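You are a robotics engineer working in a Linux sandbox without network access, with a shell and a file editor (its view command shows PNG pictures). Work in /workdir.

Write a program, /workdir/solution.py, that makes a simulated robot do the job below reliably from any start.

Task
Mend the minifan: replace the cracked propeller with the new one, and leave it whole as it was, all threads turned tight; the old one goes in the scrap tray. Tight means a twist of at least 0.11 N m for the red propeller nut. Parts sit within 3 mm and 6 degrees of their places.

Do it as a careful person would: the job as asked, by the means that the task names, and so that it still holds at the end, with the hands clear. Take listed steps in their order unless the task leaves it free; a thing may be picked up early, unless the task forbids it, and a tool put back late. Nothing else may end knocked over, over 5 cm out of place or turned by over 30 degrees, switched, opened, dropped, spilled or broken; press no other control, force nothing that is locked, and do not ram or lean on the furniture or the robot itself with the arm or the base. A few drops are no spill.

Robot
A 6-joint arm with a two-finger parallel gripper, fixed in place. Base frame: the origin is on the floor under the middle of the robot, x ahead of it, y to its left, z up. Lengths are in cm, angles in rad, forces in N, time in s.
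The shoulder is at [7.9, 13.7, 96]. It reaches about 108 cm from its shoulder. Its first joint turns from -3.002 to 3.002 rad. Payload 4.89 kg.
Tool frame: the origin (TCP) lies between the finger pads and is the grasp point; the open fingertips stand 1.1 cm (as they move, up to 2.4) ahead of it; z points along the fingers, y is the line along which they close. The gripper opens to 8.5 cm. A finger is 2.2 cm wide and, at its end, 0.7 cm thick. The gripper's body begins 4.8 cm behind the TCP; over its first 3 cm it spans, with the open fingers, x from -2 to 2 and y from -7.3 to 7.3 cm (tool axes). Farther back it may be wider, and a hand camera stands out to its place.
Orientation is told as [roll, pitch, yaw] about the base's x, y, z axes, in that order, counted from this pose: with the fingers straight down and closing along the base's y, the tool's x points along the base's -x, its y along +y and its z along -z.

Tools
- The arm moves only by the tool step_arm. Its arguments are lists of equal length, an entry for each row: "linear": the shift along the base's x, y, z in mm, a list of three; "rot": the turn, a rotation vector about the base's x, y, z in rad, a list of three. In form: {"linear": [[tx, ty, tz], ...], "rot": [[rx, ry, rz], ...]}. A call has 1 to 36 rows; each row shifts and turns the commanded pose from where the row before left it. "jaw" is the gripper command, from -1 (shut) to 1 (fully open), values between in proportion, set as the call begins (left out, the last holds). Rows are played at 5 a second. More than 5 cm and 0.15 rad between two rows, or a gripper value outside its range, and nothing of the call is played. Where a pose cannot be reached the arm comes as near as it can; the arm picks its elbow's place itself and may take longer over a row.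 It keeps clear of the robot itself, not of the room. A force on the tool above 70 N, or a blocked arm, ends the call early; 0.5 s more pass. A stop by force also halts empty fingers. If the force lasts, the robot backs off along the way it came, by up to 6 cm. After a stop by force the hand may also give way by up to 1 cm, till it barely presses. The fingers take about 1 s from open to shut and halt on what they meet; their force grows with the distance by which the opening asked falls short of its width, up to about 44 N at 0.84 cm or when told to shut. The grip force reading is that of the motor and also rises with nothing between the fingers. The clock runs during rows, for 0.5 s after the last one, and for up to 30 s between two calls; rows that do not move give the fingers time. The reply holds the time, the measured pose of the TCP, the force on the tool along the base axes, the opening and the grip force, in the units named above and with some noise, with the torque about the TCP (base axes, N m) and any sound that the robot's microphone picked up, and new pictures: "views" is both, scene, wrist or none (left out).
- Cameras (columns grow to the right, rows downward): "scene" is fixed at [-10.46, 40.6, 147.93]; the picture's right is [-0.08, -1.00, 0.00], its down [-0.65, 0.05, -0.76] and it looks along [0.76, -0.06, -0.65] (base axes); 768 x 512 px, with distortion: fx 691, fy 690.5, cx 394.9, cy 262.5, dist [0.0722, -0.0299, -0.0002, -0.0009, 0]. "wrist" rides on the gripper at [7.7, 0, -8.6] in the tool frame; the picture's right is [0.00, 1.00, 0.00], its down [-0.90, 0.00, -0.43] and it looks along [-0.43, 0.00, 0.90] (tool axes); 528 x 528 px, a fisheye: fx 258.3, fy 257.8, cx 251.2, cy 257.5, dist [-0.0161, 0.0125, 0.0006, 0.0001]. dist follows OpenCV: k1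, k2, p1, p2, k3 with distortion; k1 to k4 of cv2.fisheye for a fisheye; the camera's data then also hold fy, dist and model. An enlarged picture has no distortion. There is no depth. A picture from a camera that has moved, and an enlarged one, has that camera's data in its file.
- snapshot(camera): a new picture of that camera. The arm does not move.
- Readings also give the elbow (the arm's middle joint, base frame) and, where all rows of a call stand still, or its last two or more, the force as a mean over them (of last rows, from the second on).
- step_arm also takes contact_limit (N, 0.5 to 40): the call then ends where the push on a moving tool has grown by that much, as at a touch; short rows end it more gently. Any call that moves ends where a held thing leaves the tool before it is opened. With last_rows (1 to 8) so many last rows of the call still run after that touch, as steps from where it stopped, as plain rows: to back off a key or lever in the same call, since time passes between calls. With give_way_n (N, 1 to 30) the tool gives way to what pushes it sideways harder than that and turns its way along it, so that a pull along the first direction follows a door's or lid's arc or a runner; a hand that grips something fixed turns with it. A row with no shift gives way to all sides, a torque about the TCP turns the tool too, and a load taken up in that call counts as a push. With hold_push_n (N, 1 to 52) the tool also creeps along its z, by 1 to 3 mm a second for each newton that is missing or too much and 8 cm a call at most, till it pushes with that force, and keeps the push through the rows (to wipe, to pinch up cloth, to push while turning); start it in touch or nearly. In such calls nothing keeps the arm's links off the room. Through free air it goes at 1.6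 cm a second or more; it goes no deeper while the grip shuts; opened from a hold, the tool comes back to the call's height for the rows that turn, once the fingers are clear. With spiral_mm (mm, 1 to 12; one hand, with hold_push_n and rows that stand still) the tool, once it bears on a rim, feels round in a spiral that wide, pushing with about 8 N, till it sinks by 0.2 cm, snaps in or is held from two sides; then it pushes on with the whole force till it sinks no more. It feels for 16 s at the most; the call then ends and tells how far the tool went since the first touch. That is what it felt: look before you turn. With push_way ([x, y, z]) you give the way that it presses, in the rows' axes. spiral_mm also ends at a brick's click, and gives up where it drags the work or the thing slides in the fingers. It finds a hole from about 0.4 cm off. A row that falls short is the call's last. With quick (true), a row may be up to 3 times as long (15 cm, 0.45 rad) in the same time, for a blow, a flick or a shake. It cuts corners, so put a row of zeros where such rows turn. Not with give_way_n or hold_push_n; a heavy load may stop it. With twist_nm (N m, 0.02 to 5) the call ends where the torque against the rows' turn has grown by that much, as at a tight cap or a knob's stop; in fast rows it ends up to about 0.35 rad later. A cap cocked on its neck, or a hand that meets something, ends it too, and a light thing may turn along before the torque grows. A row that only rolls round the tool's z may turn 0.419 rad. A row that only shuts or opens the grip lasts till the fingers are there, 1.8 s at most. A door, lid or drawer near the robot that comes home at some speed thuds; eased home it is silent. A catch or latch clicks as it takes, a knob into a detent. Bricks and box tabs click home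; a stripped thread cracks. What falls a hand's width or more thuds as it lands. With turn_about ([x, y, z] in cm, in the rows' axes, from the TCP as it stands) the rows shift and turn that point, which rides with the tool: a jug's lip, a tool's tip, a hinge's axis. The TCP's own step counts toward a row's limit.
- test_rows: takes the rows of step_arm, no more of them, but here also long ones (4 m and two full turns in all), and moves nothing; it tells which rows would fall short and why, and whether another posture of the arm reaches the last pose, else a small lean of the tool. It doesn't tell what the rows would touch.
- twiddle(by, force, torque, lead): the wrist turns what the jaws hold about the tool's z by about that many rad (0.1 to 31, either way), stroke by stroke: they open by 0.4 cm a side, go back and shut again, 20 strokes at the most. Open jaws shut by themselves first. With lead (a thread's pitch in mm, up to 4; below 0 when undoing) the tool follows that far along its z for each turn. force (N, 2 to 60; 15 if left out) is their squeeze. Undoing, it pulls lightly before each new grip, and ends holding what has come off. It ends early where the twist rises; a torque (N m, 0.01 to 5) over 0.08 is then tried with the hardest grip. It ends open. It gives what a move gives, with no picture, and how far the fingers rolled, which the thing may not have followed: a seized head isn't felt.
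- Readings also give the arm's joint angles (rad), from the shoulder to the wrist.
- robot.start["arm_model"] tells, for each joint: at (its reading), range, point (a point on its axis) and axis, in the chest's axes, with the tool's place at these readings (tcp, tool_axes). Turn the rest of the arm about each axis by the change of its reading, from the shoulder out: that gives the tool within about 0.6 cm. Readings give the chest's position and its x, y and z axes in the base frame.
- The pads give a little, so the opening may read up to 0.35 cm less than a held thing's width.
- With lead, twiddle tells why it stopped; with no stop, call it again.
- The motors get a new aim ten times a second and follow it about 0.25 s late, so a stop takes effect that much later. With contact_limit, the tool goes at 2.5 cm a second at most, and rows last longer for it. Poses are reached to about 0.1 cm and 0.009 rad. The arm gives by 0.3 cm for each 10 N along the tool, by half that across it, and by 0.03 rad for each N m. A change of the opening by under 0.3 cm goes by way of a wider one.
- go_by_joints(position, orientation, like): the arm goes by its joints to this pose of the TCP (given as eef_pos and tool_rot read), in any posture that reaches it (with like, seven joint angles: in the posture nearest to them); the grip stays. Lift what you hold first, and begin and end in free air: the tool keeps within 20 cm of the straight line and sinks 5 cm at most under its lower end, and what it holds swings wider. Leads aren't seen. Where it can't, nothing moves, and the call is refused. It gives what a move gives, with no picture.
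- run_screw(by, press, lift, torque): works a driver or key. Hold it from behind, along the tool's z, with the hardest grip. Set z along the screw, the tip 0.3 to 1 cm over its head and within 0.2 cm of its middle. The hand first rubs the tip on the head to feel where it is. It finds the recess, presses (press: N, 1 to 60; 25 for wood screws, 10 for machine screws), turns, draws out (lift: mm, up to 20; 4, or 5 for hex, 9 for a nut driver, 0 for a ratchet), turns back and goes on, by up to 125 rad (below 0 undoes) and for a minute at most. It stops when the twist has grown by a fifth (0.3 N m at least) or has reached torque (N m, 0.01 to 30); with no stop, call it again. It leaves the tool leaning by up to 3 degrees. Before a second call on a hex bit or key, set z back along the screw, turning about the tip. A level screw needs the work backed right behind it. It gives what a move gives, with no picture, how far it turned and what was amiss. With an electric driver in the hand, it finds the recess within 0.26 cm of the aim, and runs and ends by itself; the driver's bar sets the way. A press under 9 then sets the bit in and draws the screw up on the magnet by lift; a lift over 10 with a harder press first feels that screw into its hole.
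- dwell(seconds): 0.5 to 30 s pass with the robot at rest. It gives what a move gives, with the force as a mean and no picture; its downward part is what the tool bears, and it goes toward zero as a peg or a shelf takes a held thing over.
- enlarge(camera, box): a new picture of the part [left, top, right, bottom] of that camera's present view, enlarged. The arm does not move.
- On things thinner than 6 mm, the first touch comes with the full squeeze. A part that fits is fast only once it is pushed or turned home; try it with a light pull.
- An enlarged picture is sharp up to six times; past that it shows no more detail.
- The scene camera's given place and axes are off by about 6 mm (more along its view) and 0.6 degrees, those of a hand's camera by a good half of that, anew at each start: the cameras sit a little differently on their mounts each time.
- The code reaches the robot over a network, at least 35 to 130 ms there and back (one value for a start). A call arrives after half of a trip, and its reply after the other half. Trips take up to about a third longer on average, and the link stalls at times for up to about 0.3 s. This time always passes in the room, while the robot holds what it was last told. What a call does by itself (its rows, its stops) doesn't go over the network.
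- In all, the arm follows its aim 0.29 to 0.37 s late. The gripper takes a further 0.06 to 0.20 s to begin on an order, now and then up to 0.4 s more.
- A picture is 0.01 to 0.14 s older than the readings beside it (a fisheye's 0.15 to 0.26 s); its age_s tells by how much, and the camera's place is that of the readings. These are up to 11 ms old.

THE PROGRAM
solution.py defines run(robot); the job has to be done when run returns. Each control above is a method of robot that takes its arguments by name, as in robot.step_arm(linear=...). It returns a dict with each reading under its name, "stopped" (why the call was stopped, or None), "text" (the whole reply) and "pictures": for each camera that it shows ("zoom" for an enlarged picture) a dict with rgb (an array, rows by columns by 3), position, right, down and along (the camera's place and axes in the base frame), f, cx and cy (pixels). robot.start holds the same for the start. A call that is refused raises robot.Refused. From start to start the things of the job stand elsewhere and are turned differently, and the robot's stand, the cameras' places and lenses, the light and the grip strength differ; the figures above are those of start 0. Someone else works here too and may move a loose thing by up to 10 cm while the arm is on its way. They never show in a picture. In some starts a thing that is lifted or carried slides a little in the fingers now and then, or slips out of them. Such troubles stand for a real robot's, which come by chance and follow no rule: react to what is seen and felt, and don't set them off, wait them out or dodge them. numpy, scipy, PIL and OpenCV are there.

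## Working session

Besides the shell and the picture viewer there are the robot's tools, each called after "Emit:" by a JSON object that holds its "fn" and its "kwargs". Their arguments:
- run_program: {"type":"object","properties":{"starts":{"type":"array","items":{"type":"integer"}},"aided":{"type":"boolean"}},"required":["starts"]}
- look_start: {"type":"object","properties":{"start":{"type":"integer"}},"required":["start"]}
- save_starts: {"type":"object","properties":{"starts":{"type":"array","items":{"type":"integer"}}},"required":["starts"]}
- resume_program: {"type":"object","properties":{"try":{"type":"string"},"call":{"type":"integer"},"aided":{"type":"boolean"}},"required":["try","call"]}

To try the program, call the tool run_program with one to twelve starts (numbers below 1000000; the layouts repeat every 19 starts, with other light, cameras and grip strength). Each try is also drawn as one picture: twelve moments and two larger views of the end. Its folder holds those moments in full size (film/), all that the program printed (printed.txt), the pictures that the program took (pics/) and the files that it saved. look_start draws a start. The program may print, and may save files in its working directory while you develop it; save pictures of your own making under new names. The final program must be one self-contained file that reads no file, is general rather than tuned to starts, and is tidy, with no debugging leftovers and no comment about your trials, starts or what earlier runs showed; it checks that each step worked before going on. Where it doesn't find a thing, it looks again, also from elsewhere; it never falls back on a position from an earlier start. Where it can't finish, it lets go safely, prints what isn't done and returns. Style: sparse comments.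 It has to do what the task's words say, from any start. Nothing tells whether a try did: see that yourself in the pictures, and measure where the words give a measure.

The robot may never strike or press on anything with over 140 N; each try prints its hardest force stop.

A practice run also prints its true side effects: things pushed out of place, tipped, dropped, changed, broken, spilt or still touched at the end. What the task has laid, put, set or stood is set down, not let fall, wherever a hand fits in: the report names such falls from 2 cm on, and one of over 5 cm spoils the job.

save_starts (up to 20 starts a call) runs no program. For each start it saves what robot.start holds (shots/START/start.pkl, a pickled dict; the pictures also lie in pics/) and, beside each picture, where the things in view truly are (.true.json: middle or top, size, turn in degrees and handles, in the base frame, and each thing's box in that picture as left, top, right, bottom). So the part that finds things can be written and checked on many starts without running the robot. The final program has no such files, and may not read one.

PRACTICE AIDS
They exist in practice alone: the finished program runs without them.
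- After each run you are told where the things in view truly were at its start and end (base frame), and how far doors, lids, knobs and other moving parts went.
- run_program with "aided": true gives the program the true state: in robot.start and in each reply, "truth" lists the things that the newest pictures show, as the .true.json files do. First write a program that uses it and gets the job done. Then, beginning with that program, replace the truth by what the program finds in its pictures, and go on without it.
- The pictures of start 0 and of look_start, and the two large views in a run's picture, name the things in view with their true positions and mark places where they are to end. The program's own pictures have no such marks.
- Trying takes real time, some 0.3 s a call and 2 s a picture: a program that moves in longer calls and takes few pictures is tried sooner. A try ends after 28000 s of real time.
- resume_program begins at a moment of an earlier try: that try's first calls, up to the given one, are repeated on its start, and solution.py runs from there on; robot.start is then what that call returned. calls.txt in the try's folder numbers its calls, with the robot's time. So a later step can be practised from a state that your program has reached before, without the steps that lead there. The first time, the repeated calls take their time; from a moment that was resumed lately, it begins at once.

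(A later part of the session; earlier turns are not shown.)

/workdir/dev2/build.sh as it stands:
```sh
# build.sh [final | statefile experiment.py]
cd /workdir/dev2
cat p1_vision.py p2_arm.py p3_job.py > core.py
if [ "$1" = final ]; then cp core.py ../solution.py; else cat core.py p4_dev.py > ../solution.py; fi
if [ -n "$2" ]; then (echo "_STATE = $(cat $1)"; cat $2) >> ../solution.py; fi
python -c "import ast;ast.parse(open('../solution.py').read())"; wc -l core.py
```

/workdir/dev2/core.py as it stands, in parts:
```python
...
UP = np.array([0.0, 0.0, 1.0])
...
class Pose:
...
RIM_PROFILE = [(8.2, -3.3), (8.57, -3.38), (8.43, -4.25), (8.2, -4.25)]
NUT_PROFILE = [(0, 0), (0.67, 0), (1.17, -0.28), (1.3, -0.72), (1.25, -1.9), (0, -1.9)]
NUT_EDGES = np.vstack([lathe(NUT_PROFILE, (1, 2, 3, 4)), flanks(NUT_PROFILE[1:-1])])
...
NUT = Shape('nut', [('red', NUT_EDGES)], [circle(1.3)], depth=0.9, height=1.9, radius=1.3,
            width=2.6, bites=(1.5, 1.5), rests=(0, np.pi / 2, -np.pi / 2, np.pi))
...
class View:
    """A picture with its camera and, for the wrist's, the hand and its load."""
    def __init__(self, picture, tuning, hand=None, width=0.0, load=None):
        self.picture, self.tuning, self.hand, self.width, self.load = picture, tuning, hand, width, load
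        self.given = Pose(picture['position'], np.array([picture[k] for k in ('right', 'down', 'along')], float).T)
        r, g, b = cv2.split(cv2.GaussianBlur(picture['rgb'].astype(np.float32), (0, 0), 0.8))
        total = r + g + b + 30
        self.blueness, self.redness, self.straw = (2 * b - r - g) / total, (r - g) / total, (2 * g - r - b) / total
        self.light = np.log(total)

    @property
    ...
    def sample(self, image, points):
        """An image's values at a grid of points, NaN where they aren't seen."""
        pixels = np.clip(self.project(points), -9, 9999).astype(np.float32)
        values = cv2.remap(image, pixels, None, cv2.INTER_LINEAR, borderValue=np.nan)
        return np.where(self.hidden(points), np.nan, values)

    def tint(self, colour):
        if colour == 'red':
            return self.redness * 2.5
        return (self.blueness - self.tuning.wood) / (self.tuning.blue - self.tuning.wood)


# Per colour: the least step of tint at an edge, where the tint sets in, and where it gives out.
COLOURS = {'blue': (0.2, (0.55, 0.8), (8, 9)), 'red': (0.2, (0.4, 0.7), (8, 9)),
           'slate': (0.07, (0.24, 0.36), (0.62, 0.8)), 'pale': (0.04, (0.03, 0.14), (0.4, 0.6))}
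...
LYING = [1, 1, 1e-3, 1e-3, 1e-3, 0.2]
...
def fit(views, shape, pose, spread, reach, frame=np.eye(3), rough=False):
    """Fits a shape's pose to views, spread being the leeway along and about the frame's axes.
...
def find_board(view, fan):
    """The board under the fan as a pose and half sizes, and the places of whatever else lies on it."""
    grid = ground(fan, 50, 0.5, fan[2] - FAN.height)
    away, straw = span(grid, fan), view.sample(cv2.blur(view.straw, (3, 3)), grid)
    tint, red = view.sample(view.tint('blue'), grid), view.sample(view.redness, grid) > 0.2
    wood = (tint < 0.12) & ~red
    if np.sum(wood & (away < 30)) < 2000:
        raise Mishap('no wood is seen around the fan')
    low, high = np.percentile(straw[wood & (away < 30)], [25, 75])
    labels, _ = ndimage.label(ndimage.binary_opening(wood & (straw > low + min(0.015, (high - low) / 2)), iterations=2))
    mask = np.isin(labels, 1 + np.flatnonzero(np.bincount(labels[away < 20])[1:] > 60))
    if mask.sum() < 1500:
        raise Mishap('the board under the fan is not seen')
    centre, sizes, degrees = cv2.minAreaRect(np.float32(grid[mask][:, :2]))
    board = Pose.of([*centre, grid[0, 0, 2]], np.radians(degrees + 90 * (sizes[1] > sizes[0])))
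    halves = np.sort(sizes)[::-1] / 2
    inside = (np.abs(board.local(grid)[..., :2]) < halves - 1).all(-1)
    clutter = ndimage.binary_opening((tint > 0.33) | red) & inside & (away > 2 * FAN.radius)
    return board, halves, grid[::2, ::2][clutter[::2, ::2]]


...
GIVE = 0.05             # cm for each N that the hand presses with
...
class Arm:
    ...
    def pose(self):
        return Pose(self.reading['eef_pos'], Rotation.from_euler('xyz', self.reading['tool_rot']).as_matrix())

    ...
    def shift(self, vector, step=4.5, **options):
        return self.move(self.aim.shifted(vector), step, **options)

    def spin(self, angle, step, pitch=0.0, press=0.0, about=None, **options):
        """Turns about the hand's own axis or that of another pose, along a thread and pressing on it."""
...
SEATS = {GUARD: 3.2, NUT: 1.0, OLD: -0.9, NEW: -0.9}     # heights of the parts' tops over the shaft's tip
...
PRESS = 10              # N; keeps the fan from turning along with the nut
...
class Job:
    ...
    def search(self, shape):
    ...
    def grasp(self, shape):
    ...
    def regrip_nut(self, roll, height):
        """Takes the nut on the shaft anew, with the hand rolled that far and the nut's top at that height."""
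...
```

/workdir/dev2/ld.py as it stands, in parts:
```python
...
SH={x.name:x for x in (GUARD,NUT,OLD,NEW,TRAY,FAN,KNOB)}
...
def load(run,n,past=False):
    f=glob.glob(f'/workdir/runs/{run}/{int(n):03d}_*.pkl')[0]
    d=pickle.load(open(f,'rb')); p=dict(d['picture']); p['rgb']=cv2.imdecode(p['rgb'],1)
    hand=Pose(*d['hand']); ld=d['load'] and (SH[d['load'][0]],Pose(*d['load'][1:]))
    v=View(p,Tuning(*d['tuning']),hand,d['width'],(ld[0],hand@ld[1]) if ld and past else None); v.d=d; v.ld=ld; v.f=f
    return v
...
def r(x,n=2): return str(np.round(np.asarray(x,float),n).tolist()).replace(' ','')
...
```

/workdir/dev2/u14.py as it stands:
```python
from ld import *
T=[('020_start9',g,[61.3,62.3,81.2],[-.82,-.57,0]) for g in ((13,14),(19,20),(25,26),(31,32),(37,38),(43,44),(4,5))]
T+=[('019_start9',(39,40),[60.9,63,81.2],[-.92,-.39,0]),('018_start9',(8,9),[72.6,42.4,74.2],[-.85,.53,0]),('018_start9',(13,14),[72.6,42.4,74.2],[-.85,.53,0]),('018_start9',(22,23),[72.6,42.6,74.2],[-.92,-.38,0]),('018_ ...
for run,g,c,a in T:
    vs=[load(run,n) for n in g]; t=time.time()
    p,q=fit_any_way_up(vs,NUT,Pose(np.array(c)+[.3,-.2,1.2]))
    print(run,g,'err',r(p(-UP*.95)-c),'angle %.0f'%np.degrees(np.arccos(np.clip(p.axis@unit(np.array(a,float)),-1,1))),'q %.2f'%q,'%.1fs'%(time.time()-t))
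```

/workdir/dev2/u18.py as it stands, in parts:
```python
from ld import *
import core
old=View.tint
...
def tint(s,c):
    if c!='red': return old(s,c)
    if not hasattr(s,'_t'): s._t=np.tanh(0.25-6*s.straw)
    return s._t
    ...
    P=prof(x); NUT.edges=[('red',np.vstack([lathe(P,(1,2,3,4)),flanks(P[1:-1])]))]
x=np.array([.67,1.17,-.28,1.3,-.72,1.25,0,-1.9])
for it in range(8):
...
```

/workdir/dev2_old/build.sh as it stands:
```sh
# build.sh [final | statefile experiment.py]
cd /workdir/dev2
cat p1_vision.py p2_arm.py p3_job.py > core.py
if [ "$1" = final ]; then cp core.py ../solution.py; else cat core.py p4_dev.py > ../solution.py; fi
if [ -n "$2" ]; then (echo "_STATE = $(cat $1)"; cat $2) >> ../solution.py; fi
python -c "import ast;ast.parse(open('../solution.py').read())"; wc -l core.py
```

```bash
cd /workdir/dev2; sed -e 's/np.tanh(0.25-6\*s.straw)/np.tanh(0.25-float(sys.argv[1])*s.straw)/' -e 's/^import core/import core,sys/' -e 's/,0,-1.9\])/,float(sys.argv[2]),-1.9])/' -e 's/\[.03\]\*8/[.03]*6+[float(sys.argv[3])]*2/' u18.py > u19.py; (python u19.py 6 0.05 0.0001 | tail -24 > /tmp/a.txt &  python u19.py 4 0.0 0.03 | tail -24 > /tmp/b.txt; wait); cat /tmp/a.txt /tmp/b.txt
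```

```text
[0.534,1.244,-0.282,1.375,-0.918,1.297,0.05,-1.9] q 0.990 min 0.91 rms 0.032
011_start10/013_confirm-gr [-0.08,0.07,-0.0] 1.00 | loose [-0.06,0.07,-0.04] 1 1.00 | standing [-0.04,0.1,-0.07] 1.00
011_start10/017_confirm-se [0.01,0.0,-0.0] 0.99 | loose [-0.05,0.01,-0.01] 3 1.00 | standing [0.04,0.02,-0.06] 0.99
011_start10/033_confirm-gr [0.01,-0.0,-0.0] 0.99 | loose [0.07,0.08,-0.11] 3 0.99 | standing [0.05,0.03,-0.08] 1.00
011_start3/013_confirm-gra [0.04,-0.02,-0.0] 1.00 | loose [0.02,-0.02,-0.0] 1 1.00 | standing [0.04,-0.02,-0.01] 1.00
011_start3/017_confirm-set [-0.07,0.07,-0.0] 1.00 | loose [-0.07,0.12,-0.06] 1 0.99 | standing [-0.08,0.11,-0.06] 1.00
011_start3/039_confirm-gra [-0.08,0.09,-0.0] 1.00 | loose [-0.06,0.06,-0.01] 2 1.00 | standing [-0.09,0.13,-0.06] 1.00
011_start3/043_confirm-gra [0.03,0.04,0.0] 0.99 | loose [0.02,0.03,0.03] 0 0.99 | standing [0.02,0.02,0.03] 0.99
012_start4/013_confirm-gra [0.08,0.05,-0.0] 1.00 | loose [-0.0,0.02,0.04] 3 1.00 | standing [0.1,0.07,-0.03] 1.00
012_start4/017_confirm-set [0.04,-0.02,-0.0] 0.99 | loose [0.02,-0.07,-0.01] 3 0.99 | standing [0.1,-0.02,-0.08] 0.98
012_start4/043_confirm-gra [0.06,-0.02,-0.0] 1.00 | loose [0.06,-0.05,-0.02] 2 1.00 | standing [0.09,-0.02,-0.04] 1.00
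012_start4/047_confirm-gra [0.13,0.1,0.0] 1.00 | loose [0.03,0.07,0.06] 4 1.00 | standing [0.13,0.1,-0.0] 1.00
013_start5/012_confirm-gra [0.0,0.01,0.0] 1.00 | loose [-0.0,-0.01,0.0] 1 1.00 | standing [0.02,0.02,-0.02] 1.00
013_start5/014_confirm-set [0.01,-0.05,-0.0] 0.99 | loose [0.01,-0.05,-0.05] 2 0.99 | standing [0.05,-0.02,-0.08] 0.99
013_start5/028_confirm-gra [0.03,-0.03,-0.0] 1.00 | loose [0.04,0.01,-0.05] 2 0.98 | standing [0.07,-0.0,-0.08] 1.00
013_start5/031_confirm-sta [0.06,0.0,0.0] 0.98 | loose [0.05,0.03,0.05] 1 0.99 | standing [0.05,0.0,0.05] 0.99
013_start5/033_close_views [0.0,0.02,0.0] 1.00 | loose [-0.02,0.02,0.09] 1 0.99 | standing [-0.02,-0.0,0.08] 1.00
018_start9/031_close_views [0.02,-0.0,0.0] 0.96 | loose [-0.04,-0.04,0.11] 3 0.98 | standing [0.01,-0.01,0.13] 0.95
016_start6/031_close_views [0.09,0.04,0.0] 0.92 | loose [0.02,0.0,0.15] 2 0.95 | standing [0.04,0.01,0.17] 0.93
016_start11/015_close_view [0.01,-0.01,-0.0] 0.97 | loose [-0.03,-0.03,-0.0] 2 0.98 | standing [0.01,-0.01,-0.03] 0.98
016_start9/033_close_views [-0.01,0.02,0.0] 1.00 | loose [-0.0,0.02,0.05] 1 0.98 | standing [-0.02,0.01,0.04] 0.99
018_start9/008_close_views [0.03,0.01,0.0] 1.00 | loose [-0.01,-0.03,0.19] 1 1.00 | standing [-0.02,-0.03,0.2] 1.00
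018_start9/013_close_views [0.04,-0.01,0.0] 1.00 | loose [0.02,-0.02,0.14] 0 1.00 | standing [0.02,-0.03,0.15] 1.00
018_start9/022_close_views [-0.01,0.04,0.0] 1.00 | loose [-0.03,0.02,0.09] 1 1.00 | standing [-0.03,0.02,0.1] 1.00
[0.515,1.209,-0.174,1.356,-0.763,1.324,0.215,-1.721] q 0.963 min 0.85 rms 0.030
011_start10/013_confirm-gr [-0.1,0.03,-0.0] 1.00 | loose [-0.07,0.07,-0.07] 0 1.00 | standing [-0.06,0.08,-0.09] 1.00
011_start10/017_confirm-se [-0.02,-0.02,-0.0] 0.97 | loose [0.03,0.03,-0.08] 2 0.97 | standing [0.0,-0.0,-0.05] 0.98
011_start10/033_confirm-gr [-0.03,-0.03,-0.0] 0.99 | loose [0.04,0.04,-0.1] 2 0.98 | standing [0.01,-0.0,-0.06] 0.98
011_start3/013_confirm-gra [0.01,-0.05,-0.0] 1.00 | loose [-0.01,-0.04,-0.01] 1 1.00 | standing [0.01,-0.04,-0.01] 1.00
011_start3/017_confirm-set [-0.06,0.03,-0.0] 0.97 | loose [-0.07,0.1,-0.05] 2 0.97 | standing [-0.07,0.05,-0.03] 0.97
011_start3/039_confirm-gra [-0.08,0.05,-0.0] 0.97 | loose [-0.09,0.11,-0.04] 2 0.97 | standing [-0.07,0.06,-0.02] 0.97
011_start3/043_confirm-gra [0.0,0.01,0.0] 1.00 | loose [-0.01,0.02,0.01] 1 1.00 | standing [-0.0,0.0,0.01] 1.00
012_start4/013_confirm-gra [0.05,0.03,0.0] 1.00 | loose [0.02,0.03,0.01] 2 1.00 | standing [0.05,0.03,0.01] 1.00
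012_start4/017_confirm-set [0.01,-0.04,-0.0] 0.92 | loose [0.18,-0.02,-0.17] 3 0.96 | standing [0.08,-0.02,-0.1] 0.92
012_start4/043_confirm-gra [0.02,-0.03,-0.0] 0.93 | loose [0.11,-0.02,-0.07] 3 0.89 | standing [0.05,-0.02,-0.04] 0.91
012_start4/047_confirm-gra [0.1,0.08,0.0] 1.00 | loose [0.07,0.09,0.01] 2 1.00 | standing [0.08,0.06,0.03] 1.00
013_start5/012_confirm-gra [-0.01,-0.02,-0.0] 1.00 | loose [-0.02,-0.02,-0.01] 0 1.00 | standing [-0.01,-0.01,-0.02] 1.00
013_start5/014_confirm-set [-0.02,-0.07,-0.0] 0.96 | loose [0.0,-0.04,-0.06] 1 0.96 | standing [0.01,-0.05,-0.05] 0.97
013_start5/028_confirm-gra [-0.0,-0.06,-0.0] 0.97 | loose [0.03,-0.02,-0.06] 1 0.97 | standing [0.02,-0.04,-0.04] 0.97
013_start5/031_confirm-sta [0.05,0.0,-0.0] 1.00 | loose [0.04,0.01,-0.01] 1 1.00 | standing [0.05,0.0,-0.01] 1.00
013_start5/033_close_views [-0.01,0.0,0.0] 1.00 | loose [-0.04,0.02,0.03] 2 1.00 | standing [-0.02,-0.0,0.03] 0.99
018_start9/031_close_views [0.01,-0.01,0.0] 0.89 | loose [-0.01,-0.06,0.09] 3 0.89 | standing [0.01,-0.02,0.09] 0.89
016_start6/031_close_views [0.09,0.03,0.0] 0.91 | loose [0.02,0.0,0.13] 2 0.90 | standing [0.06,0.01,0.11] 0.92
016_start11/015_close_view [-0.0,-0.02,-0.0] 0.94 | loose [0.01,-0.04,-0.05] 2 0.93 | standing [0.01,-0.02,-0.05] 0.95
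016_start9/033_close_views [-0.02,0.01,0.0] 0.99 | loose [-0.02,0.02,0.01] 1 0.98 | standing [-0.03,0.01,0.01] 0.99
018_start9/008_close_views [0.16,-0.09,0.0] 0.97 | loose [0.13,-0.11,0.16] 0 0.98 | standing [0.13,-0.11,0.16] 0.98
018_start9/013_close_views [0.18,-0.09,0.0] 0.96 | loose [0.16,-0.1,0.11] 0 0.96 | standing [0.16,-0.11,0.1] 0.96
018_start9/022_close_views [0.13,0.09,0.0] 0.85 | loose [0.08,0.07,0.16] 2 0.83 | standing [0.09,0.08,0.14] 0.84
```

```bash
cd /workdir/dev2; cp core.py /tmp/core_prev.py; python - <<'E'
s=open('p1_vision.py').read()
s=s.replace("NUT_PROFILE = [(0, 0), (0.67, 0), (1.17, -0.28), (1.3, -0.72), (1.25, -1.9), (0, -1.9)]","NUT_PROFILE = [(0, 0.07), (0.54, 0.07), (1.24, -0.27), (1.37, -0.9), (1.3, -1.88), (0, -1.88)]")
s=s.replace("        self.blueness, self.redness, self.straw = (2 * b - r - g) / total, (r - g) / total, (2 * g - r - b) / total\n        self.light = np.log(total)\n",
"        self.blueness, self.straw, self.light = (2 * b - r - g) / total, (2 * g - r - b) / total, np.log(total)\n        self.redness = np.tanh(0.25 - 6 * self.straw)       # saturates, since red fades on grazing faces\n")
s=s.replace("            return self.redness * 2.5\n","            return self.redness\n")
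s=s.replace("'red': (0.2, (0.4, 0.7), (8, 9))","'red': (0.2, (0.5, 0.8), (8, 9))")
s=s.replace("view.sample(view.redness, grid) > 0.2","view.sample(view.redness, grid) > 0.8")
open('p1_vision.py','w').write(s)
E
sh build.sh; python u14.py; cat > u20.py <<'E'
import sys,importlib.util,re
from ld import *
import core
sp=importlib.util.spec_from_file_location('cb','/tmp/core_before.py'); cb=importlib.util.module_from_spec(sp); sys.modules['cb']=cb; sp.loader.exec_module(cb)
for run in sorted(glob.glob('/workdir/runs/016*')):
    run=run.split('/')[-1]; txt=open(f'/workdir/runs/{run}/printed.txt').read()
    k=np.array(eval(re.search(r'CAL (\S+)',txt).group(1))); fan=k-UP*3.2
    v=load(run,2+0*1) ; f=[x for x in sorted(glob.glob(f'/workdir/runs/{run}/*find_guard*.pkl'))][-1]; v=load(run,f.split('/')[-1][:3]); v.tuning=load(run,12).tuning
    o=cb.View(v.picture,v.tuning,v.hand,v.width)
    a=find_board(v,fan); b=cb.find_board(o,fan)
    print(run,r(a[0].place),r(b[0].place),r(a[1]),r(b[1]),len(a[2]),len(b[2]))
    # replay of the single-view fits
    pic=None
    for line in txt.split('\n'):
        m=re.match(r'  PIC (\d+)',line)
        if m: pic=int(m.group(1))
        m=re.match(r'    fit (confirm\S*|bring_to_fan\S*) (.*) (\[\S+\]) moved (\S+) tilt (\S+) q (\S+)',line)
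        if m and m.group(2) in('nut','fan','guard') and float(m.group(5))<1 and 'seated' not in m.group(1).replace('confirm_fan<confirm_seated',''):
            sh=SH[m.group(2)]; p=np.array(eval(m.group(3))); v=load(run,pic,True)
            p2,q=fit([v],sh,Pose(p-eval(m.group(4))),LYING,1.0)
            print('   ',pic,m.group(1),sh.name,r(p2.place-p),m.group(6),'%.2f'%q)
E
python u20.py
```

```text
1219 core.py
020_start9 (13, 14) err [-0.01,0.05,0.14] angle 3 q 0.98 1.5s
020_start9 (19, 20) err [-0.0,0.04,0.12] angle 2 q 0.96 1.5s
020_start9 (25, 26) err [0.01,0.05,0.11] angle 2 q 0.94 1.5s
020_start9 (31, 32) err [0.04,0.05,0.11] angle 3 q 0.95 1.6s
020_start9 (37, 38) err [0.01,0.06,0.12] angle 2 q 0.95 1.4s
020_start9 (43, 44) err [-0.02,0.04,0.17] angle 2 q 0.96 1.4s
020_start9 (4, 5) err [0.2,0.18,0.09] angle 175 q 0.77 1.5s
019_start9 (39, 40) err [0.01,0.06,0.07] angle 2 q 1.00 1.6s
018_start9 (8, 9) err [0.01,-0.04,0.2] angle 1 q 1.00 1.6s
018_start9 (13, 14) err [0.04,-0.03,0.14] angle 0 q 0.99 1.5s
018_start9 (22, 23) err [-0.01,0.03,0.12] angle 1 q 1.00 1.4s
018_start9 (31, 32) err [-0.01,-0.02,0.12] angle 3 q 0.97 0.0s
016_start6 (31, 32) err [0.05,0.02,0.15] angle 2 q 0.93 0.0s
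016_start11 (15, 16) err [0.01,-0.01,-0.03] angle 2 q 0.98 0.0s
016_start9 (33, 34) err [-0.02,0.01,0.05] angle 2 q 0.99 0.0s
016_start11 [58.47,60.72,72.9] [58.47,60.72,72.9] [41.15,12.44] [41.15,12.44] 93 93
    9 confirm<grasp guard [-0.0,-0.0,-0.0] 0.97 0.97
    11 confirm<set_down guard [-0.0,0.0,-0.0] 0.99 0.99
    12 confirm<grasp nut [0.03,0.02,-0.0] 0.94 1.00
    17 confirm<grasp nut [0.03,-0.01,-0.0] 0.89 0.98
    19 confirm<set_down nut [0.03,0.01,-0.0] 0.90 0.97
    20 confirm_fan<uncover_old fan [0.01,0.0,0.0] 0.92 0.92
    26 confirm_fan fan [-0.0,-0.0,0.0] 0.90 0.89
    28 bring_to_fan<mount_new fan [-0.0,0.01,0.0] 0.62 0.63
    32 confirm_fan<confirm_seated fan [-0.0,0.0,0.0] 0.93 0.93
    33 confirm<grasp nut [0.04,0.01,-0.0] 0.90 0.98
    34 bring_to_fan<start_nut fan [-0.0,0.0,-0.0] 0.84 0.83
    36 confirm<start_nut nut [-0.0,-0.03,0.0] 0.94 1.00
    37 confirm<grasp nut [0.03,0.02,0.0] 0.92 1.00
    40 confirm_fan<confirm_seated fan [0.0,0.0,-0.0] 0.93 0.93
    41 confirm<grasp guard [0.0,0.0,-0.0] 1.00 1.00
    42 bring_to_fan<mount_guard fan [-0.01,0.0,0.0] 0.72 0.71
    46 confirm_fan<confirm_seated fan [0.0,0.0,0.0] 0.47 0.48
016_start12 [61.69,64.72,72.91] [61.69,64.72,72.91] [40.92,12.55] [40.92,12.55] 82 82
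    9 confirm<grasp guard [-0.0,-0.0,-0.0] 0.96 0.96
    11 confirm<set_down guard [0.02,-0.02,-0.0] 0.90 0.90
    12 confirm<grasp nut [0.02,0.02,-0.0] 0.96 1.00
    14 confirm<set_down nut [0.02,0.0,-0.0] 0.92 1.00
    15 confirm_fan<uncover_old fan [-0.0,0.0,-0.0] 0.93 0.93
    21 confirm_fan fan [0.0,0.0,0.0] 0.91 0.91
    23 bring_to_fan<mount_new fan [0.0,-0.02,0.0] 0.72 0.73
    27 confirm_fan<confirm_seated fan [0.0,0.0,-0.0] 0.94 0.94
    28 confirm<grasp nut [0.02,0.01,-0.0] 0.92 1.00
    29 bring_to_fan<start_nut fan [-0.0,-0.01,0.0] 0.80 0.80
    31 confirm<start_nut nut [-0.0,-0.02,-0.0] 0.94 1.00
    32 confirm<grasp nut [0.02,0.01,0.0] 0.96 1.00
    35 confirm_fan<confirm_seated fan [-0.0,-0.0,-0.0] 0.94 0.94
    36 confirm<grasp guard [0.02,-0.02,-0.0] 0.88 0.90
    37 bring_to_fan<mount_guard fan [-0.01,-0.0,-0.0] 0.67 0.67
    41 confirm_fan<confirm_seated fan [0.0,-0.0,0.0] 0.57 0.57
016_start6 [54.91,50.49,72.9] [54.91,50.49,72.9] [41.08,12.41] [41.08,12.41] 92 92
    9 confirm<grasp guard [-0.0,-0.0,-0.0] 0.95 0.95
    11 confirm<set_down guard [0.03,0.01,-0.0] 0.91 0.92
    12 confirm<grasp nut [0.02,0.01,-0.0] 0.94 1.00
    14 confirm<set_down nut [0.03,0.02,-0.0] 0.89 0.91
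    15 confirm_fan<uncover_old fan [-0.0,0.0,0.0] 0.91 0.91
    21 confirm_fan fan [0.0,0.0,0.0] 0.90 0.90
    23 bring_to_fan<mount_new fan [-0.01,0.03,0.0] 0.70 0.67
    27 confirm_fan<confirm_seated fan [-0.0,-0.0,0.0] 0.94 0.94
    28 confirm<grasp nut [0.03,0.02,-0.0] 0.89 0.90
    33 confirm<grasp nut [0.04,0.02,-0.0] 0.90 0.90
    34 bring_to_fan<start_nut fan [-0.0,0.0,0.0] 0.87 0.88
    36 confirm<start_nut nut [-0.01,-0.02,-0.0] 0.99 1.00
    37 confirm<grasp nut [0.02,0.01,0.0] 0.96 1.00
    40 confirm_fan<confirm_seated fan [-0.0,0.0,0.0] 0.94 0.94
    41 confirm<grasp guard [0.01,0.0,-0.0] 0.92 0.93
    42 bring_to_fan<mount_guard fan [-0.01,0.0,0.0] 0.69 0.69
    46 confirm_fan<confirm_seated fan [-0.01,-0.01,0.0] 0.60 0.60
016_start7 [47.77,57.49,72.91] [47.77,57.49,72.91] [41.08,12.68] [41.08,12.68] 93 93
    9 confirm<grasp guard [0.0,0.0,-0.0] 0.91 0.91
    11 confirm<set_down guard [-0.0,-0.0,-0.0] 0.96 0.97
    12 confirm<grasp nut [0.03,0.02,0.0] 0.93 1.00
    14 confirm<set_down nut [0.03,0.0,-0.0] 0.89 0.98
    15 confirm_fan<uncover_old fan [0.0,0.0,0.0] 0.92 0.92
    21 confirm_fan fan [-0.0,-0.0,-0.0] 0.90 0.90
    27 confirm_fan fan [0.0,0.0,-0.0] 0.89 0.89
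    29 bring_to_fan<mount_new fan [-0.0,0.0,0.0] 0.72 0.73
    33 confirm_fan<confirm_seated fan [-0.0,-0.0,0.0] 0.92 0.92
    34 confirm<grasp nut [0.04,0.01,-0.0] 0.90 0.98
    39 confirm<grasp nut [0.03,0.01,-0.0] 0.88 0.97
    40 bring_to_fan<start_nut fan [0.0,-0.0,-0.0] 0.83 0.83
    42 confirm<start_nut nut [-0.0,-0.03,0.0] 0.94 0.98
    43 confirm<grasp nut [0.02,0.02,0.0] 0.93 0.99
    46 confirm_fan<confirm_seated fan [-0.0,0.0,-0.0] 0.91 0.91
    47 confirm<grasp guard [0.01,0.0,-0.0] 0.95 0.96
    48 bring_to_fan<mount_guard fan [0.01,-0.0,0.0] 0.68 0.68
    52 confirm_fan<confirm_seated fan [0.0,0.0,0.0] 0.48 0.48
016_start8 [61.84,64.59,72.89] [61.84,64.59,72.89] [41.01,12.37] [41.01,12.37] 86 86
    9 confirm<grasp guard [-0.0,0.0,-0.0] 0.98 0.98
    11 confirm<set_down guard [-0.01,-0.0,-0.0] 0.95 0.96
    12 confirm<grasp nut [0.02,0.02,-0.0] 0.94 1.00
    14 confirm<set_down nut [0.03,0.01,-0.0] 0.93 0.99
    15 confirm_fan<uncover_old fan [-0.0,-0.0,0.0] 0.91 0.91
    21 confirm_fan fan [0.0,-0.0,0.0] 0.89 0.89
    23 bring_to_fan<mount_new fan [-0.0,-0.01,0.0] 0.70 0.72
    27 confirm_fan<confirm_seated fan [0.0,-0.0,0.0] 0.92 0.92
    28 confirm<grasp nut [0.0,0.0,0.0] 0.00 0.00
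    33 confirm<grasp nut [0.03,0.01,-0.0] 0.92 0.95
    34 bring_to_fan<start_nut fan [0.01,-0.0,0.0] 0.85 0.84
    36 confirm<start_nut nut [-0.0,-0.02,-0.0] 0.96 1.00
    37 confirm<grasp nut [0.02,0.01,-0.0] 0.94 1.00
    40 confirm_fan<confirm_seated fan [-0.0,-0.0,-0.0] 0.91 0.91
    41 confirm<grasp guard [-0.01,0.0,-0.0] 0.96 0.94
    42 bring_to_fan<mount_guard fan [0.01,-0.0,0.0] 0.65 0.65
    46 confirm_fan<confirm_seated fan [-0.0,-0.0,0.0] 0.57 0.58
016_start9 [65.41,61.24,72.9] [65.41,61.24,72.9] [41.02,12.72] [41.02,12.72] 90 90
    9 confirm<grasp guard [-0.0,-0.0,-0.0] 0.96 0.96
    11 confirm<set_down guard [0.01,-0.0,-0.0] 0.93 0.93
    12 confirm<grasp nut [0.02,0.01,-0.0] 0.96 1.00
    14 confirm<set_down nut [0.03,0.0,-0.0] 0.92 0.96
    15 confirm_fan<uncover_old fan [-0.0,0.0,-0.0] 0.89 0.90
    21 confirm_fan fan [0.0,0.0,-0.0] 0.91 0.91
    23 bring_to_fan<mount_new fan [-0.0,-0.03,0.0] 0.61 0.62
    27 confirm_fan<confirm_seated fan [-0.0,-0.0,-0.0] 0.93 0.92
    28 confirm<grasp nut [0.03,-0.0,-0.0] 0.89 0.98
    29 bring_to_fan<start_nut fan [0.0,0.0,0.0] 0.80 0.80
    31 confirm<start_nut nut [-0.01,-0.03,0.0] 0.94 0.98
    32 confirm<grasp nut [0.02,0.02,0.0] 0.96 1.00
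    35 confirm_fan<confirm_seated fan [-0.0,0.0,-0.0] 0.92 0.92
    36 confirm<grasp guard [0.01,-0.01,-0.0] 0.97 0.97
    37 bring_to_fan<mount_guard fan [-0.01,-0.0,0.0] 0.66 0.66
    41 confirm_fan<confirm_seated fan [0.0,0.01,0.0] 0.47 0.48
```

```bash
cd /workdir/runs; for r in 016_start*; do echo $r; grep -E "tighten_nut n|snug" $r/printed.txt | awk '{printf "%s:%s:%s ", substr($2,1,4), $(NF>8?0:0)==""?"":"", ""; for(i=1;i<=NF;i++) if($i ~ /^T-?[0-9]/ || $i ~ /^y-?[0-9]/) printf "%s ", $i; printf "| "}'; echo; done; grep -E "unscrew" 016_start9/printed.txt | head -20 | cut -c1-160; ls 016_start7
```

```text
016_start11
gras:: y0.78 T0.01 | gras:: y0.79 T0.00 | gras:: y0.79 T0.02 | regr:: y0.79 T0.02 | regr:: y0.79 T0.03 | regr:: y-2.71 T-0.02 | tigh:: y-2.03 T0.03 | regr:: y-2.03 T-0.03 | regr:: y-2.03 T0.02 | regr:: y-2.69 T-0.06 | tigh:: y-2.01 T0.05 | regr:: y-2.02 T-0.01 | regr:: y-2.01 T0.02 | regr:: y-2.70 T-0.02 | tigh:: y-2.02 T0.00 | regr:: y-2.02 T-0.02 | regr:: y-2.02 T-0.03 | regr:: y-2.70 T-0.01 | tigh:: y-2.01 T0.02 | regr:: y-2.01 T0.01 | regr:: y-2.01 T0.01 | regr:: y-2.70 T0.02 | tigh:: y-2.02 T0.01 | regr:: y-2.02 T0.01 | regr:: y-2.02 T0.00 | regr:: y-2.70 T0.04 | tigh:: y-0.69 T-0.11 | snug:: y-0.68 T-0.06 | snug:: y-0.71 T0.03 | snug:: y-0.74 T0.06 | snug:: y-0.77 T0.08 | snug:: y-0.80 T0.15 | snug:: y-0.83 T0.13 | snug:: y-0.86 T0.17 | snug:: y-0.89 T0.16 | snug:: y-0.92 T0.18 | snug:: y-0.95 T0.18 | snug:: y-0.98 T0.18 | snug:: y-1.00 T0.16 | snug:: y-1.04 T0.25 | snug:: y-1.06 T0.34 | snug:: y-1.07 T0.26 | rele:: y-1.08 T0.00 | rele:: y-1.07 T-0.01 | 
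016_start12
gras:: y0.78 T0.02 | gras:: y0.78 T-0.01 | gras:: y0.78 T0.01 | regr:: y0.78 T0.00 | regr:: y0.78 T0.01 | regr:: y-2.69 T0.01 | tigh:: y-2.00 T0.02 | regr:: y-2.00 T0.00 | regr:: y-2.01 T0.00 | regr:: y-2.69 T0.01 | tigh:: y-2.01 T0.03 | regr:: y-2.01 T-0.02 | regr:: y-2.01 T-0.01 | regr:: y-2.69 T0.00 | tigh:: y-2.01 T0.03 | regr:: y-2.01 T0.00 | regr:: y-2.01 T0.01 | regr:: y-2.70 T0.03 | tigh:: y-2.02 T0.03 | regr:: y-2.02 T0.01 | regr:: y-2.02 T0.01 | regr:: y-2.70 T0.00 | tigh:: y-2.02 T0.02 | regr:: y-2.02 T-0.01 | regr:: y-2.02 T-0.03 | regr:: y-2.70 T-0.02 | tigh:: y-0.58 T-0.14 | snug:: y-0.55 T-0.07 | snug:: y-0.58 T0.14 | snug:: y-0.61 T0.10 | snug:: y-0.63 T0.15 | snug:: y-0.67 T0.14 | snug:: y-0.69 T0.12 | snug:: y-0.72 T0.21 | snug:: y-0.76 T0.24 | snug:: y-0.76 T0.17 | rele:: y-0.76 T0.02 | rele:: y-0.76 T0.00 | 
016_start6
gras:: y0.71 T0.02 | gras:: y0.72 T0.00 | gras:: y0.72 T-0.02 | regr:: y0.72 T0.00 | regr:: y0.72 T-0.01 | regr:: y-2.77 T0.01 | tigh:: y-2.09 T0.02 | regr:: y-2.09 T0.00 | regr:: y-2.09 T0.04 | regr:: y-2.77 T-0.03 | tigh:: y-2.09 T0.02 | regr:: y-2.09 T0.01 | regr:: y-2.09 T-0.02 | regr:: y-2.77 T0.02 | tigh:: y-2.09 T0.03 | regr:: y-2.09 T0.01 | regr:: y-2.09 T-0.01 | regr:: y-2.77 T0.01 | tigh:: y-2.09 T0.02 | regr:: y-2.09 T-0.01 | regr:: y-2.09 T-0.01 | regr:: y-2.76 T-0.03 | tigh:: y-2.08 T-0.02 | regr:: y-2.08 T0.00 | regr:: y-2.09 T-0.03 | regr:: y-2.77 T-0.03 | tigh:: y-0.37 T-0.13 | snug:: y-0.37 T-0.07 | snug:: y-0.39 T0.14 | snug:: y-0.42 T0.10 | snug:: y-0.45 T0.13 | snug:: y-0.48 T0.18 | snug:: y-0.51 T0.18 | snug:: y-0.54 T0.18 | snug:: y-0.57 T0.20 | snug:: y-0.60 T0.19 | snug:: y-0.63 T0.15 | snug:: y-0.66 T0.08 | snug:: y-0.69 T0.27 | snug:: y-0.71 T0.39 | snug:: y-0.72 T0.09 | rele:: y-0.73 T-0.03 | rele::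 y-0.73 T0.02 | 
016_start7
gras:: y1.05 T0.01 | gras:: y1.05 T-0.01 | gras:: y1.05 T0.02 | regr:: y1.05 T-0.02 | regr:: y1.05 T-0.02 | regr:: y-2.63 T0.02 | tigh:: y-1.95 T0.01 | regr:: y-1.95 T0.02 | regr:: y-1.95 T-0.01 | regr:: y-2.63 T0.02 | tigh:: y-1.95 T0.02 | regr:: y-1.95 T0.00 | regr:: y-1.95 T0.02 | regr:: y-2.63 T-0.01 | tigh:: y-1.94 T-0.01 | regr:: y-1.94 T0.02 | regr:: y-1.94 T0.03 | regr:: y-2.64 T0.02 | tigh:: y-1.95 T0.02 | regr:: y-1.95 T0.02 | regr:: y-1.95 T-0.01 | regr:: y-2.63 T0.03 | tigh:: y-1.94 T0.03 | regr:: y-1.94 T0.00 | regr:: y-1.94 T0.01 | regr:: y-2.63 T-0.04 | tigh:: y-0.26 T-0.07 | snug:: y-0.26 T-0.04 | snug:: y-0.28 T0.03 | snug:: y-0.31 T0.11 | snug:: y-0.33 T0.08 | snug:: y-0.37 T0.10 | snug:: y-0.40 T0.11 | snug:: y-0.43 T0.16 | snug:: y-0.46 T0.20 | snug:: y-0.49 T0.10 | snug:: y-0.52 T0.20 | snug:: y-0.52 T0.08 | rele:: y-0.52 T0.03 | rele:: y-0.52 T0.03 | 
016_start8
gras:: y0.78 T0.00 | gras:: y0.79 T0.03 | gras:: y0.79 T0.02 | regr:: y0.79 T-0.02 | regr:: y0.79 T0.00 | regr:: y-2.70 T-0.04 | tigh:: y-2.01 T0.00 | regr:: y-2.02 T0.00 | regr:: y-2.02 T0.00 | regr:: y-2.70 T0.01 | tigh:: y-2.02 T0.04 | regr:: y-2.02 T0.03 | regr:: y-2.02 T0.00 | regr:: y-2.70 T-0.01 | tigh:: y-2.01 T0.04 | regr:: y-2.01 T0.01 | regr:: y-2.02 T0.01 | regr:: y-2.69 T0.04 | tigh:: y-2.01 T-0.02 | regr:: y-2.01 T-0.01 | regr:: y-2.01 T0.01 | regr:: y-2.70 T-0.01 | tigh:: y-2.02 T-0.03 | regr:: y-2.02 T0.01 | regr:: y-2.02 T0.03 | regr:: y-2.70 T-0.03 | tigh:: y-0.39 T-0.13 | snug:: y-0.38 T-0.09 | snug:: y-0.40 T0.09 | snug:: y-0.44 T0.17 | snug:: y-0.46 T0.14 | snug:: y-0.49 T0.14 | snug:: y-0.52 T0.13 | snug:: y-0.55 T0.16 | snug:: y-0.58 T0.18 | snug:: y-0.61 T0.16 | snug:: y-0.64 T0.19 | snug:: y-0.67 T0.19 | snug:: y-0.70 T0.18 | snug:: y-0.73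 T0.16 | snug:: y-0.76 T0.18 | snug:: y-0.79 T0.23 | snug:: y-0.81 T0.28 | snug:: y-0.82 T0.16 | rele:: y-0.83 T0.00 | rele:: y-0.83 T-0.01 | 
016_start9
gras:: y0.72 T0.00 | gras:: y0.72 T0.00 | gras:: y0.72 T-0.03 | regr:: y0.72 T0.01 | regr:: y0.72 T0.01 | regr:: y-2.75 T0.01 | tigh:: y-2.07 T0.07 | regr:: y-2.07 T-0.02 | regr:: y-2.07 T-0.01 | regr:: y-2.75 T-0.04 | tigh:: y-2.07 T0.00 | regr:: y-2.07 T0.02 | regr:: y-2.07 T0.00 | regr:: y-2.76 T-0.01 | tigh:: y-2.07 T0.00 | regr:: y-2.07 T0.01 | regr:: y-2.07 T-0.04 | regr:: y-2.76 T-0.02 | tigh:: y-2.07 T0.04 | regr:: y-2.08 T-0.01 | regr:: y-2.08 T-0.01 | regr:: y-2.75 T-0.02 | tigh:: y-2.08 T-0.03 | regr:: y-2.08 T-0.05 | regr:: y-2.08 T0.00 | regr:: y-2.76 T-0.03 | tigh:: y-0.63 T-0.14 | snug:: y-0.62 T-0.04 | snug:: y-0.64 T0.06 | snug:: y-0.67 T0.14 | snug:: y-0.70 T0.13 | snug:: y-0.73 T0.13 | snug:: y-0.76 T0.10 | snug:: y-0.79 T0.16 | snug:: y-0.82 T0.19 | snug:: y-0.85 T0.15 | snug:: y-0.88 T0.19 | snug:: y-0.91 T0.15 | snug:: y-0.94 T0.15 | snug:: y-0.96 T0.33 | snug:: y-0.99 T0.35 | snug:: y-1.00 T0.14 | rele:: y-1.01 T0.04 | rele:: y-1.01 T0.00 | 
  69.0 regrip_nut<unscrew n1 j [61.67,67.57,85.73] y0.72 e[-0.12,-0.0,-0.12] F[0.1,-0.4,-0.9] T-0.01 w4.21  
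  69.9 regrip_nut<unscrew n1  [61.75,67.55,85.74] y0.72 e[-0.08,-0.0,-0.13] F[0.7,-0.3,-0.1] T0.03 w4.21  
  73.5 regrip_nut<unscrew n1 j [61.88,67.59,85.81] y-2.07 e[0.05,0.03,-0.04] F[-1.0,1.2,-0.2] T-0.04 w2.59  
  77.2 unscrew<fetch n15  [61.86,67.61,85.82] y-1.07 e[0.03,0.05,-0.02] F[-2.4,-2.5,1.6] T-0.05 w2.59  
  80.3 unscrew<fetch n12  [61.9,67.62,85.89] y-2.75 e[0.07,0.06,-0.02] F[-2.7,-2.2,0.2] T-0.01 w2.59  
  81.6 pull_is_resisted<unscrew n8 c [61.9,67.63,85.89] y-2.75 e[0.07,0.07,-0.62] F[-0.1,0.1,-0.4] T-0.02 w2.59 row 3: the force on the tool  
  82.5 pull_is_resisted<unscrew n1  [61.91,67.63,85.89] y-2.75 e[0.08,0.07,-0.02] F[-0.9,-0.5,-0.4] T0.00 w2.59  
  83.8 regrip_nut<unscrew n1 j [61.91,67.63,85.89] y-2.75 e[0.05,0.05,-0.02] F[-0.6,-0.1,1.1] T-0.04 w4.26  
  84.7 regrip_nut<unscrew n1  [61.92,67.61,85.98] y-2.75 e[0.09,0.06,0.02] F[1.0,-0.7,0.0] T-0.02 w4.26  
  89.9 regrip_nut<unscrew n1 j [61.92,67.61,85.9] y-2.08 e[0.06,0.04,-0.05] F[0.9,-1.1,0.3] T-0.02 w2.59  
  93.4 unscrew<fetch n14  [61.92,67.61,86.02] y-2.75 e[0.05,0.03,-0.01] F[1.8,2.0,-2.7] T0.00 w2.59  
  94.7 pull_is_resisted<unscrew n8 c [61.92,67.61,86.02] y-2.76 e[0.05,0.03,-0.61] F[-0.6,0.5,-0.3] T0.01 w2.59 row 4: the force on the tool  
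  95.6 pull_is_resisted<unscrew n1  [61.92,67.61,86.01] y-2.76 e[0.05,0.03,-0.02] F[0.2,0.6,-0.6] T0.02 w2.59  
  96.9 regrip_nut<unscrew n1 j [61.92,67.58,86.09] y-2.76 e[0.04,-0.01,0.07] F[-0.4,0.0,0.8] T0.04 w4.19  
  97.8 regrip_nut<unscrew n1  [61.88,67.49,86.09] y-2.76 e[0.05,-0.06,0.05] F[-0.7,0.2,0.2] T0.00 w4.19  
 102.8 regrip_nut<unscrew n1 j [61.86,67.55,86.07] y-2.08 e[0.02,0.0,0.01] F[0.5,-0.3,0.2] T-0.04 w2.58  
 106.3 unscrew<fetch n14  [61.84,67.56,86.16] y-2.75 e[-0.0,0.01,0.01] F[-1.7,1.2,0.9] T-0.01 w2.58  
 107.6 pull_is_resisted<unscrew n8 c [61.84,67.56,86.16] y-2.76 e[-0.0,0.01,-0.59] F[-1.1,-0.7,0.4] T0.04 w2.58 row 4: the force on the tool  
 108.5 pull_is_resisted<unscrew n1  [61.84,67.56,86.16] y-2.76 e[-0.0,0.01,0.01] F[0.9,-0.2,0.5] T-0.01 w2.58  
 109.8 regrip_nut<unscrew n1 j [61.83,67.56,86.16] y-2.76 e[-0.01,0.01,0.01] F[-0.7,0.2,0.1] T0.01 w4.22  
001_find_guard-survey.pkl
002_find_guard-survey.pkl
003_survey.pkl
004_survey.pkl
005_survey.pkl
006_survey.pkl
007_survey.pkl
008_survey.pkl
009_confirm-grasp.pkl
010_check_slide-set_down.pkl
011_confirm-set_down.pkl
012_confirm-grasp.pkl
013_check_slide-set_down.pkl
014_confirm-set_down.pkl
015_confirm_fan-uncover_old.pkl
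016_uncover_old.pkl
017_confirm-grasp.pkl
018_confirm-scrap_old.pkl
019_check_slide-set_down.pkl
020_confirm-set_down.pkl
021_confirm_fan.pkl
022_confirm-grasp.pkl
023_sweep-search.pkl
024_sweep-search.pkl
025_close_views-inspect.pkl
026_close_views-inspect.pkl
027_confirm_fan.pkl
028_confirm-grasp.pkl
029_bring_to_fan-mount_new.pkl
030_check_slide-bring_to_fan.pkl
031_close_views-inspect.pkl
032_close_views-inspect.pkl
033_confirm_fan-confirm_seated.pkl
034_confirm-grasp.pkl
035_sweep-search.pkl
036_sweep-search.pkl
037_close_views-inspect.pkl
038_close_views-inspect.pkl
039_confirm-grasp.pkl
040_bring_to_fan-start_nut.pkl
041_check_slide-bring_to_fan.pkl
042_confirm-start_nut.pkl
043_confirm-grasp.pkl
044_close_views-inspect.pkl
045_close_views-inspect.pkl
046_confirm_fan-confirm_seated.pkl
047_confirm-grasp.pkl
048_bring_to_fan-mount_guard.pkl
049_check_slide-bring_to_fan.pkl
050_close_views-inspect.pkl
051_close_views-inspect.pkl
052_confirm_fan-confirm_seated.pkl
calls.txt
film
film.png
pics
printed.txt
solution.py
state_0_mend.txt
state_105_scrap_old.txt
state_126_mount_new.txt
state_133_mend.txt
state_134_mend.txt
state_145_mount_new.txt
state_167_start_nut.txt
state_173_mend.txt
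state_173_start_nut.txt
state_18_uncover_old.txt
state_202_tighten_nut.txt
state_256_mount_guard.txt
state_277_withdraw.txt
```

```bash
cd /workdir/dev2; cat > x5.py <<'E'
def _ramp(job, sign, n, step=0.03, stop=0.33):
    out = []
    job.arm.shift(-UP * GIVE * PRESS)
    for _ in range(n):
        job.arm.spin(sign * step, 0.1)
        t = [job.arm.twist] + [job.robot.dwell(seconds=0.5)['wrist_torque'][2] for _ in range(2)]
        out.append(round(float(np.mean(t)), 3))
        if abs(out[-1]) > stop: break
    job.arm.shift(UP * GIVE * PRESS)
    print('## ramp', sign, out)
    _t = job.robot.snapshot(camera='wrist').get('truth', [])
    print('##', [(x['name'], x.get('centre'), x.get('yaw')) for x in _t if x['name'] in ('desk minifan', 'red propeller nut', 'new propeller')], job.arm.pose.yaw)
def _experiment(job):
    job.grasp(NUT)
    job.regrip_nut(0, job.fan[2] + SEATS[NUT] + 0.15)
    _ramp(job, 1, 0)
    _ramp(job, 1, 18)
    job.regrip_nut(0, job.fan[2] + SEATS[NUT] + 0.15)
    _ramp(job, -1, 30, stop=0.27)
    job.regrip_nut(0, job.fan[2] + SEATS[NUT] + 0.15)
    _ramp(job, 1, 24)
E
sh build.sh ../runs/016_start7/state_256_mount_guard.txt x5.py
```

```text
1219 core.py
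```

Emit:
{"fn": "resume_program", "kwargs": {"try": "016_start7", "call": 256, "aided": true}}

```text
start 7: the program ran to its end; ended at 729 s after 245 calls; force stops 0; side effects: desk nut is still touched; picture: runs/021_start7/film.png
truly, at the start (base frame, cm): new propeller middle [58.6, 49.1, 74.1], turned -45.0 degrees; red propeller nut middle [44.2, 64.0, 84.1], turned -45.0 degrees; small wire guard middle [44.2, 64.0, 85.0], turned -45.0 degrees; cracked propeller middle [44.1, 63.6, 81.9], turned -45.0 degrees; scrap tray top [70.4, 35.0, 73.3], turned -45.0 degrees
truly, at the end (base frame, cm): new propeller middle [44.2, 63.6, 81.9], turned -44.0 degrees; red propeller nut middle [44.2, 64.0, 84.1], turned 74.0 degrees; small wire guard middle [25.7, 78.1, 75.1], turned -30.0 degrees; cracked propeller middle [70.5, 34.3, 74.5], turned -79.0 degrees; scrap tray top [70.7, 34.6, 73.3], turned -43.0 degrees; desk minifan middle [44.2, 64.0, 78.5], turned -44.0 degrees; repair board middle [47.7, 57.6, 72.4], turned -45.0 degrees; steel parts dish middle [50.2, 81.3, 73.3], turned -45.0 degrees; spinner nut middle [44.5, 89.8, 73.3], turned -45.0 degrees; left table drawer middle [28.6, 79.2, 61.1], slid to 0.0 (shut 0.0, open 30.0); right table drawer middle [60.8, 47.0, 61.1], slid to 0.0 (shut 0.0, open 30.0); grease brush middle [30.7, 94.4, 72.4], turned -45.0 degrees; guard nut middle [39.6, 97.6, 72.8], turned -45.0 degrees; minifan leaflet middle [81.4, 55.2, 85.3], turned -45.0 degrees; scrap tray middle [70.7, 34.6, 74.0], turned -43.0 degrees
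truly, parts that move: left table drawer slides from 0 (shut) to 300 (open) mm: 0 at the start, 0 to 0 on the way, 0 at the end; right table drawer slides from 0 (shut) to 300 (open) mm: 0 at the start, 0 to 0 on the way, 0 at the end; rim ring clip turns from 0 (shut) to 80 (open) degrees: 80 at the start, 80 to 80 on the way, 80 at the end
.88 e[0.04,-0.02,0.54] F[-1.1,-2.1,9.4] T-0.07 w2.57  
 658.6  n1  [44.22,63.93,86.07] y0.91 e[0.02,-0.01,0.52] F[0.9,-0.5,9.1] T-0.18 w2.57  
 661.6  n1  [44.23,63.93,86.05] y0.94 e[0.03,-0.01,0.5] F[-1.2,-2.3,9.3] T-0.20 w2.57  
 664.8  n1  [44.25,63.94,86.04] y0.96 e[0.05,0.0,0.49] F[-1.9,-1.5,10.2] T-0.17 w2.57  
 667.8  n1  [44.24,63.93,86.04] y1.00 e[0.04,-0.01,0.49] F[1.5,-0.6,9.7] T-0.17 w2.57  
 670.8  n1  [44.24,63.93,86.03] y1.03 e[0.04,-0.01,0.48] F[-0.7,-0.9,8.8] T-0.13 w2.57  
 673.8  n1  [44.24,63.94,86.02] y1.06 e[0.04,0.0,0.47] F[1.0,0.3,6.9] T-0.18 w2.57  
 676.9  n1  [44.24,63.94,86.02] y1.08 e[0.04,0.0,0.47] F[-0.9,-1.9,7.8] T-0.21 w2.57  
 679.9  n1  [44.24,63.93,86.01] y1.12 e[0.04,-0.01,0.46] F[1.7,-0.2,6.3] T-0.19 w2.57  
 683.1  n1  [44.22,63.97,85.96] y1.15 e[0.02,0.03,0.41] F[0.1,-0.8,7.0] T0.05 w2.57  
 686.1  n1  [44.23,63.97,85.96] y1.18 e[0.03,0.03,0.41] F[-1.3,-1.5,9.2] T-0.12 w2.57  
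 689.2  n1  [44.23,63.97,85.94] y1.20 e[0.03,0.03,0.39] F[2.0,-0.2,7.9] T-0.12 w2.57  
 692.2  n1  [44.23,63.96,85.93] y1.24 e[0.03,0.02,0.38] F[-1.1,-0.8,8.4] T-0.08 w2.57  
 695.2  n1  [44.22,63.98,85.92] y1.26 e[0.02,0.04,0.37] F[1.7,-0.4,8.3] T-0.09 w2.57  
 698.2  n1  [44.22,63.97,85.91] y1.30 e[0.02,0.03,0.36] F[1.4,0.1,7.9] T-0.10 w2.57  
 701.3  n1  [44.25,63.94,85.92] y1.33 e[0.05,0.0,0.37] F[-1.5,-1.9,7.5] T-0.04 w2.57  
 704.3  n1  [44.24,63.93,85.91] y1.36 e[0.04,-0.01,0.36] F[1.9,0.7,7.8] T-0.09 w2.57  
 707.3  n1  [44.24,63.94,85.9] y1.39 e[0.04,0.0,0.35] F[2.9,1.0,6.0] T-0.03 w2.57  
 710.4  n1  [44.24,63.95,85.88] y1.42 e[0.04,0.01,0.33] F[1.6,0.1,5.1] T-0.03 w2.57  
 713.4  n1  [44.24,63.95,85.87] y1.45 e[0.04,0.01,0.32] F[-0.7,0.4,6.4] T-0.02 w2.57  
 716.4  n1  [44.24,63.98,85.86] y1.48 e[0.04,0.04,0.31] F[0.9,0.4,5.2] T-0.03 w2.57  
 719.4  n1  [44.24,63.98,85.84] y1.51 e[0.04,0.04,0.29] F[0.1,-1.1,5.9] T-0.03 w2.57  
 722.5  n1  [44.24,63.98,85.83] y1.54 e[0.04,0.04,0.28] F[0.4,-1.2,3.6] T-0.04 w2.57  
 725.5  n1  [44.24,63.98,85.83] y1.57 e[0.04,0.04,0.28] F[0.0,-0.5,4.0] T-0.01 w2.57  
 728.5  n1  [44.2,63.93,85.87] y1.57 e[-0.0,-0.01,-0.18] F[1.8,2.5,-0.2] T0.04 w2.57  
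## ramp 1 [0.03, -0.137, -0.127, -0.143, -0.137, -0.117, -0.103, -0.17, -0.127, 0.02, -0.097, -0.08, -0.057, -0.043, -0.037, -0.02, -0.023, -0.01, -0.037, -0.007, -0.043, -0.037, -0.017, -0.02]
## [('new propeller', [44.2, 63.6, 81.9], -44.0), ('red propeller nut', [44.2, 64.0, 84.1], 74.0), ('desk minifan', [44.2, 64.0, 78.5], -44.0)] 1.5739954999932502
```

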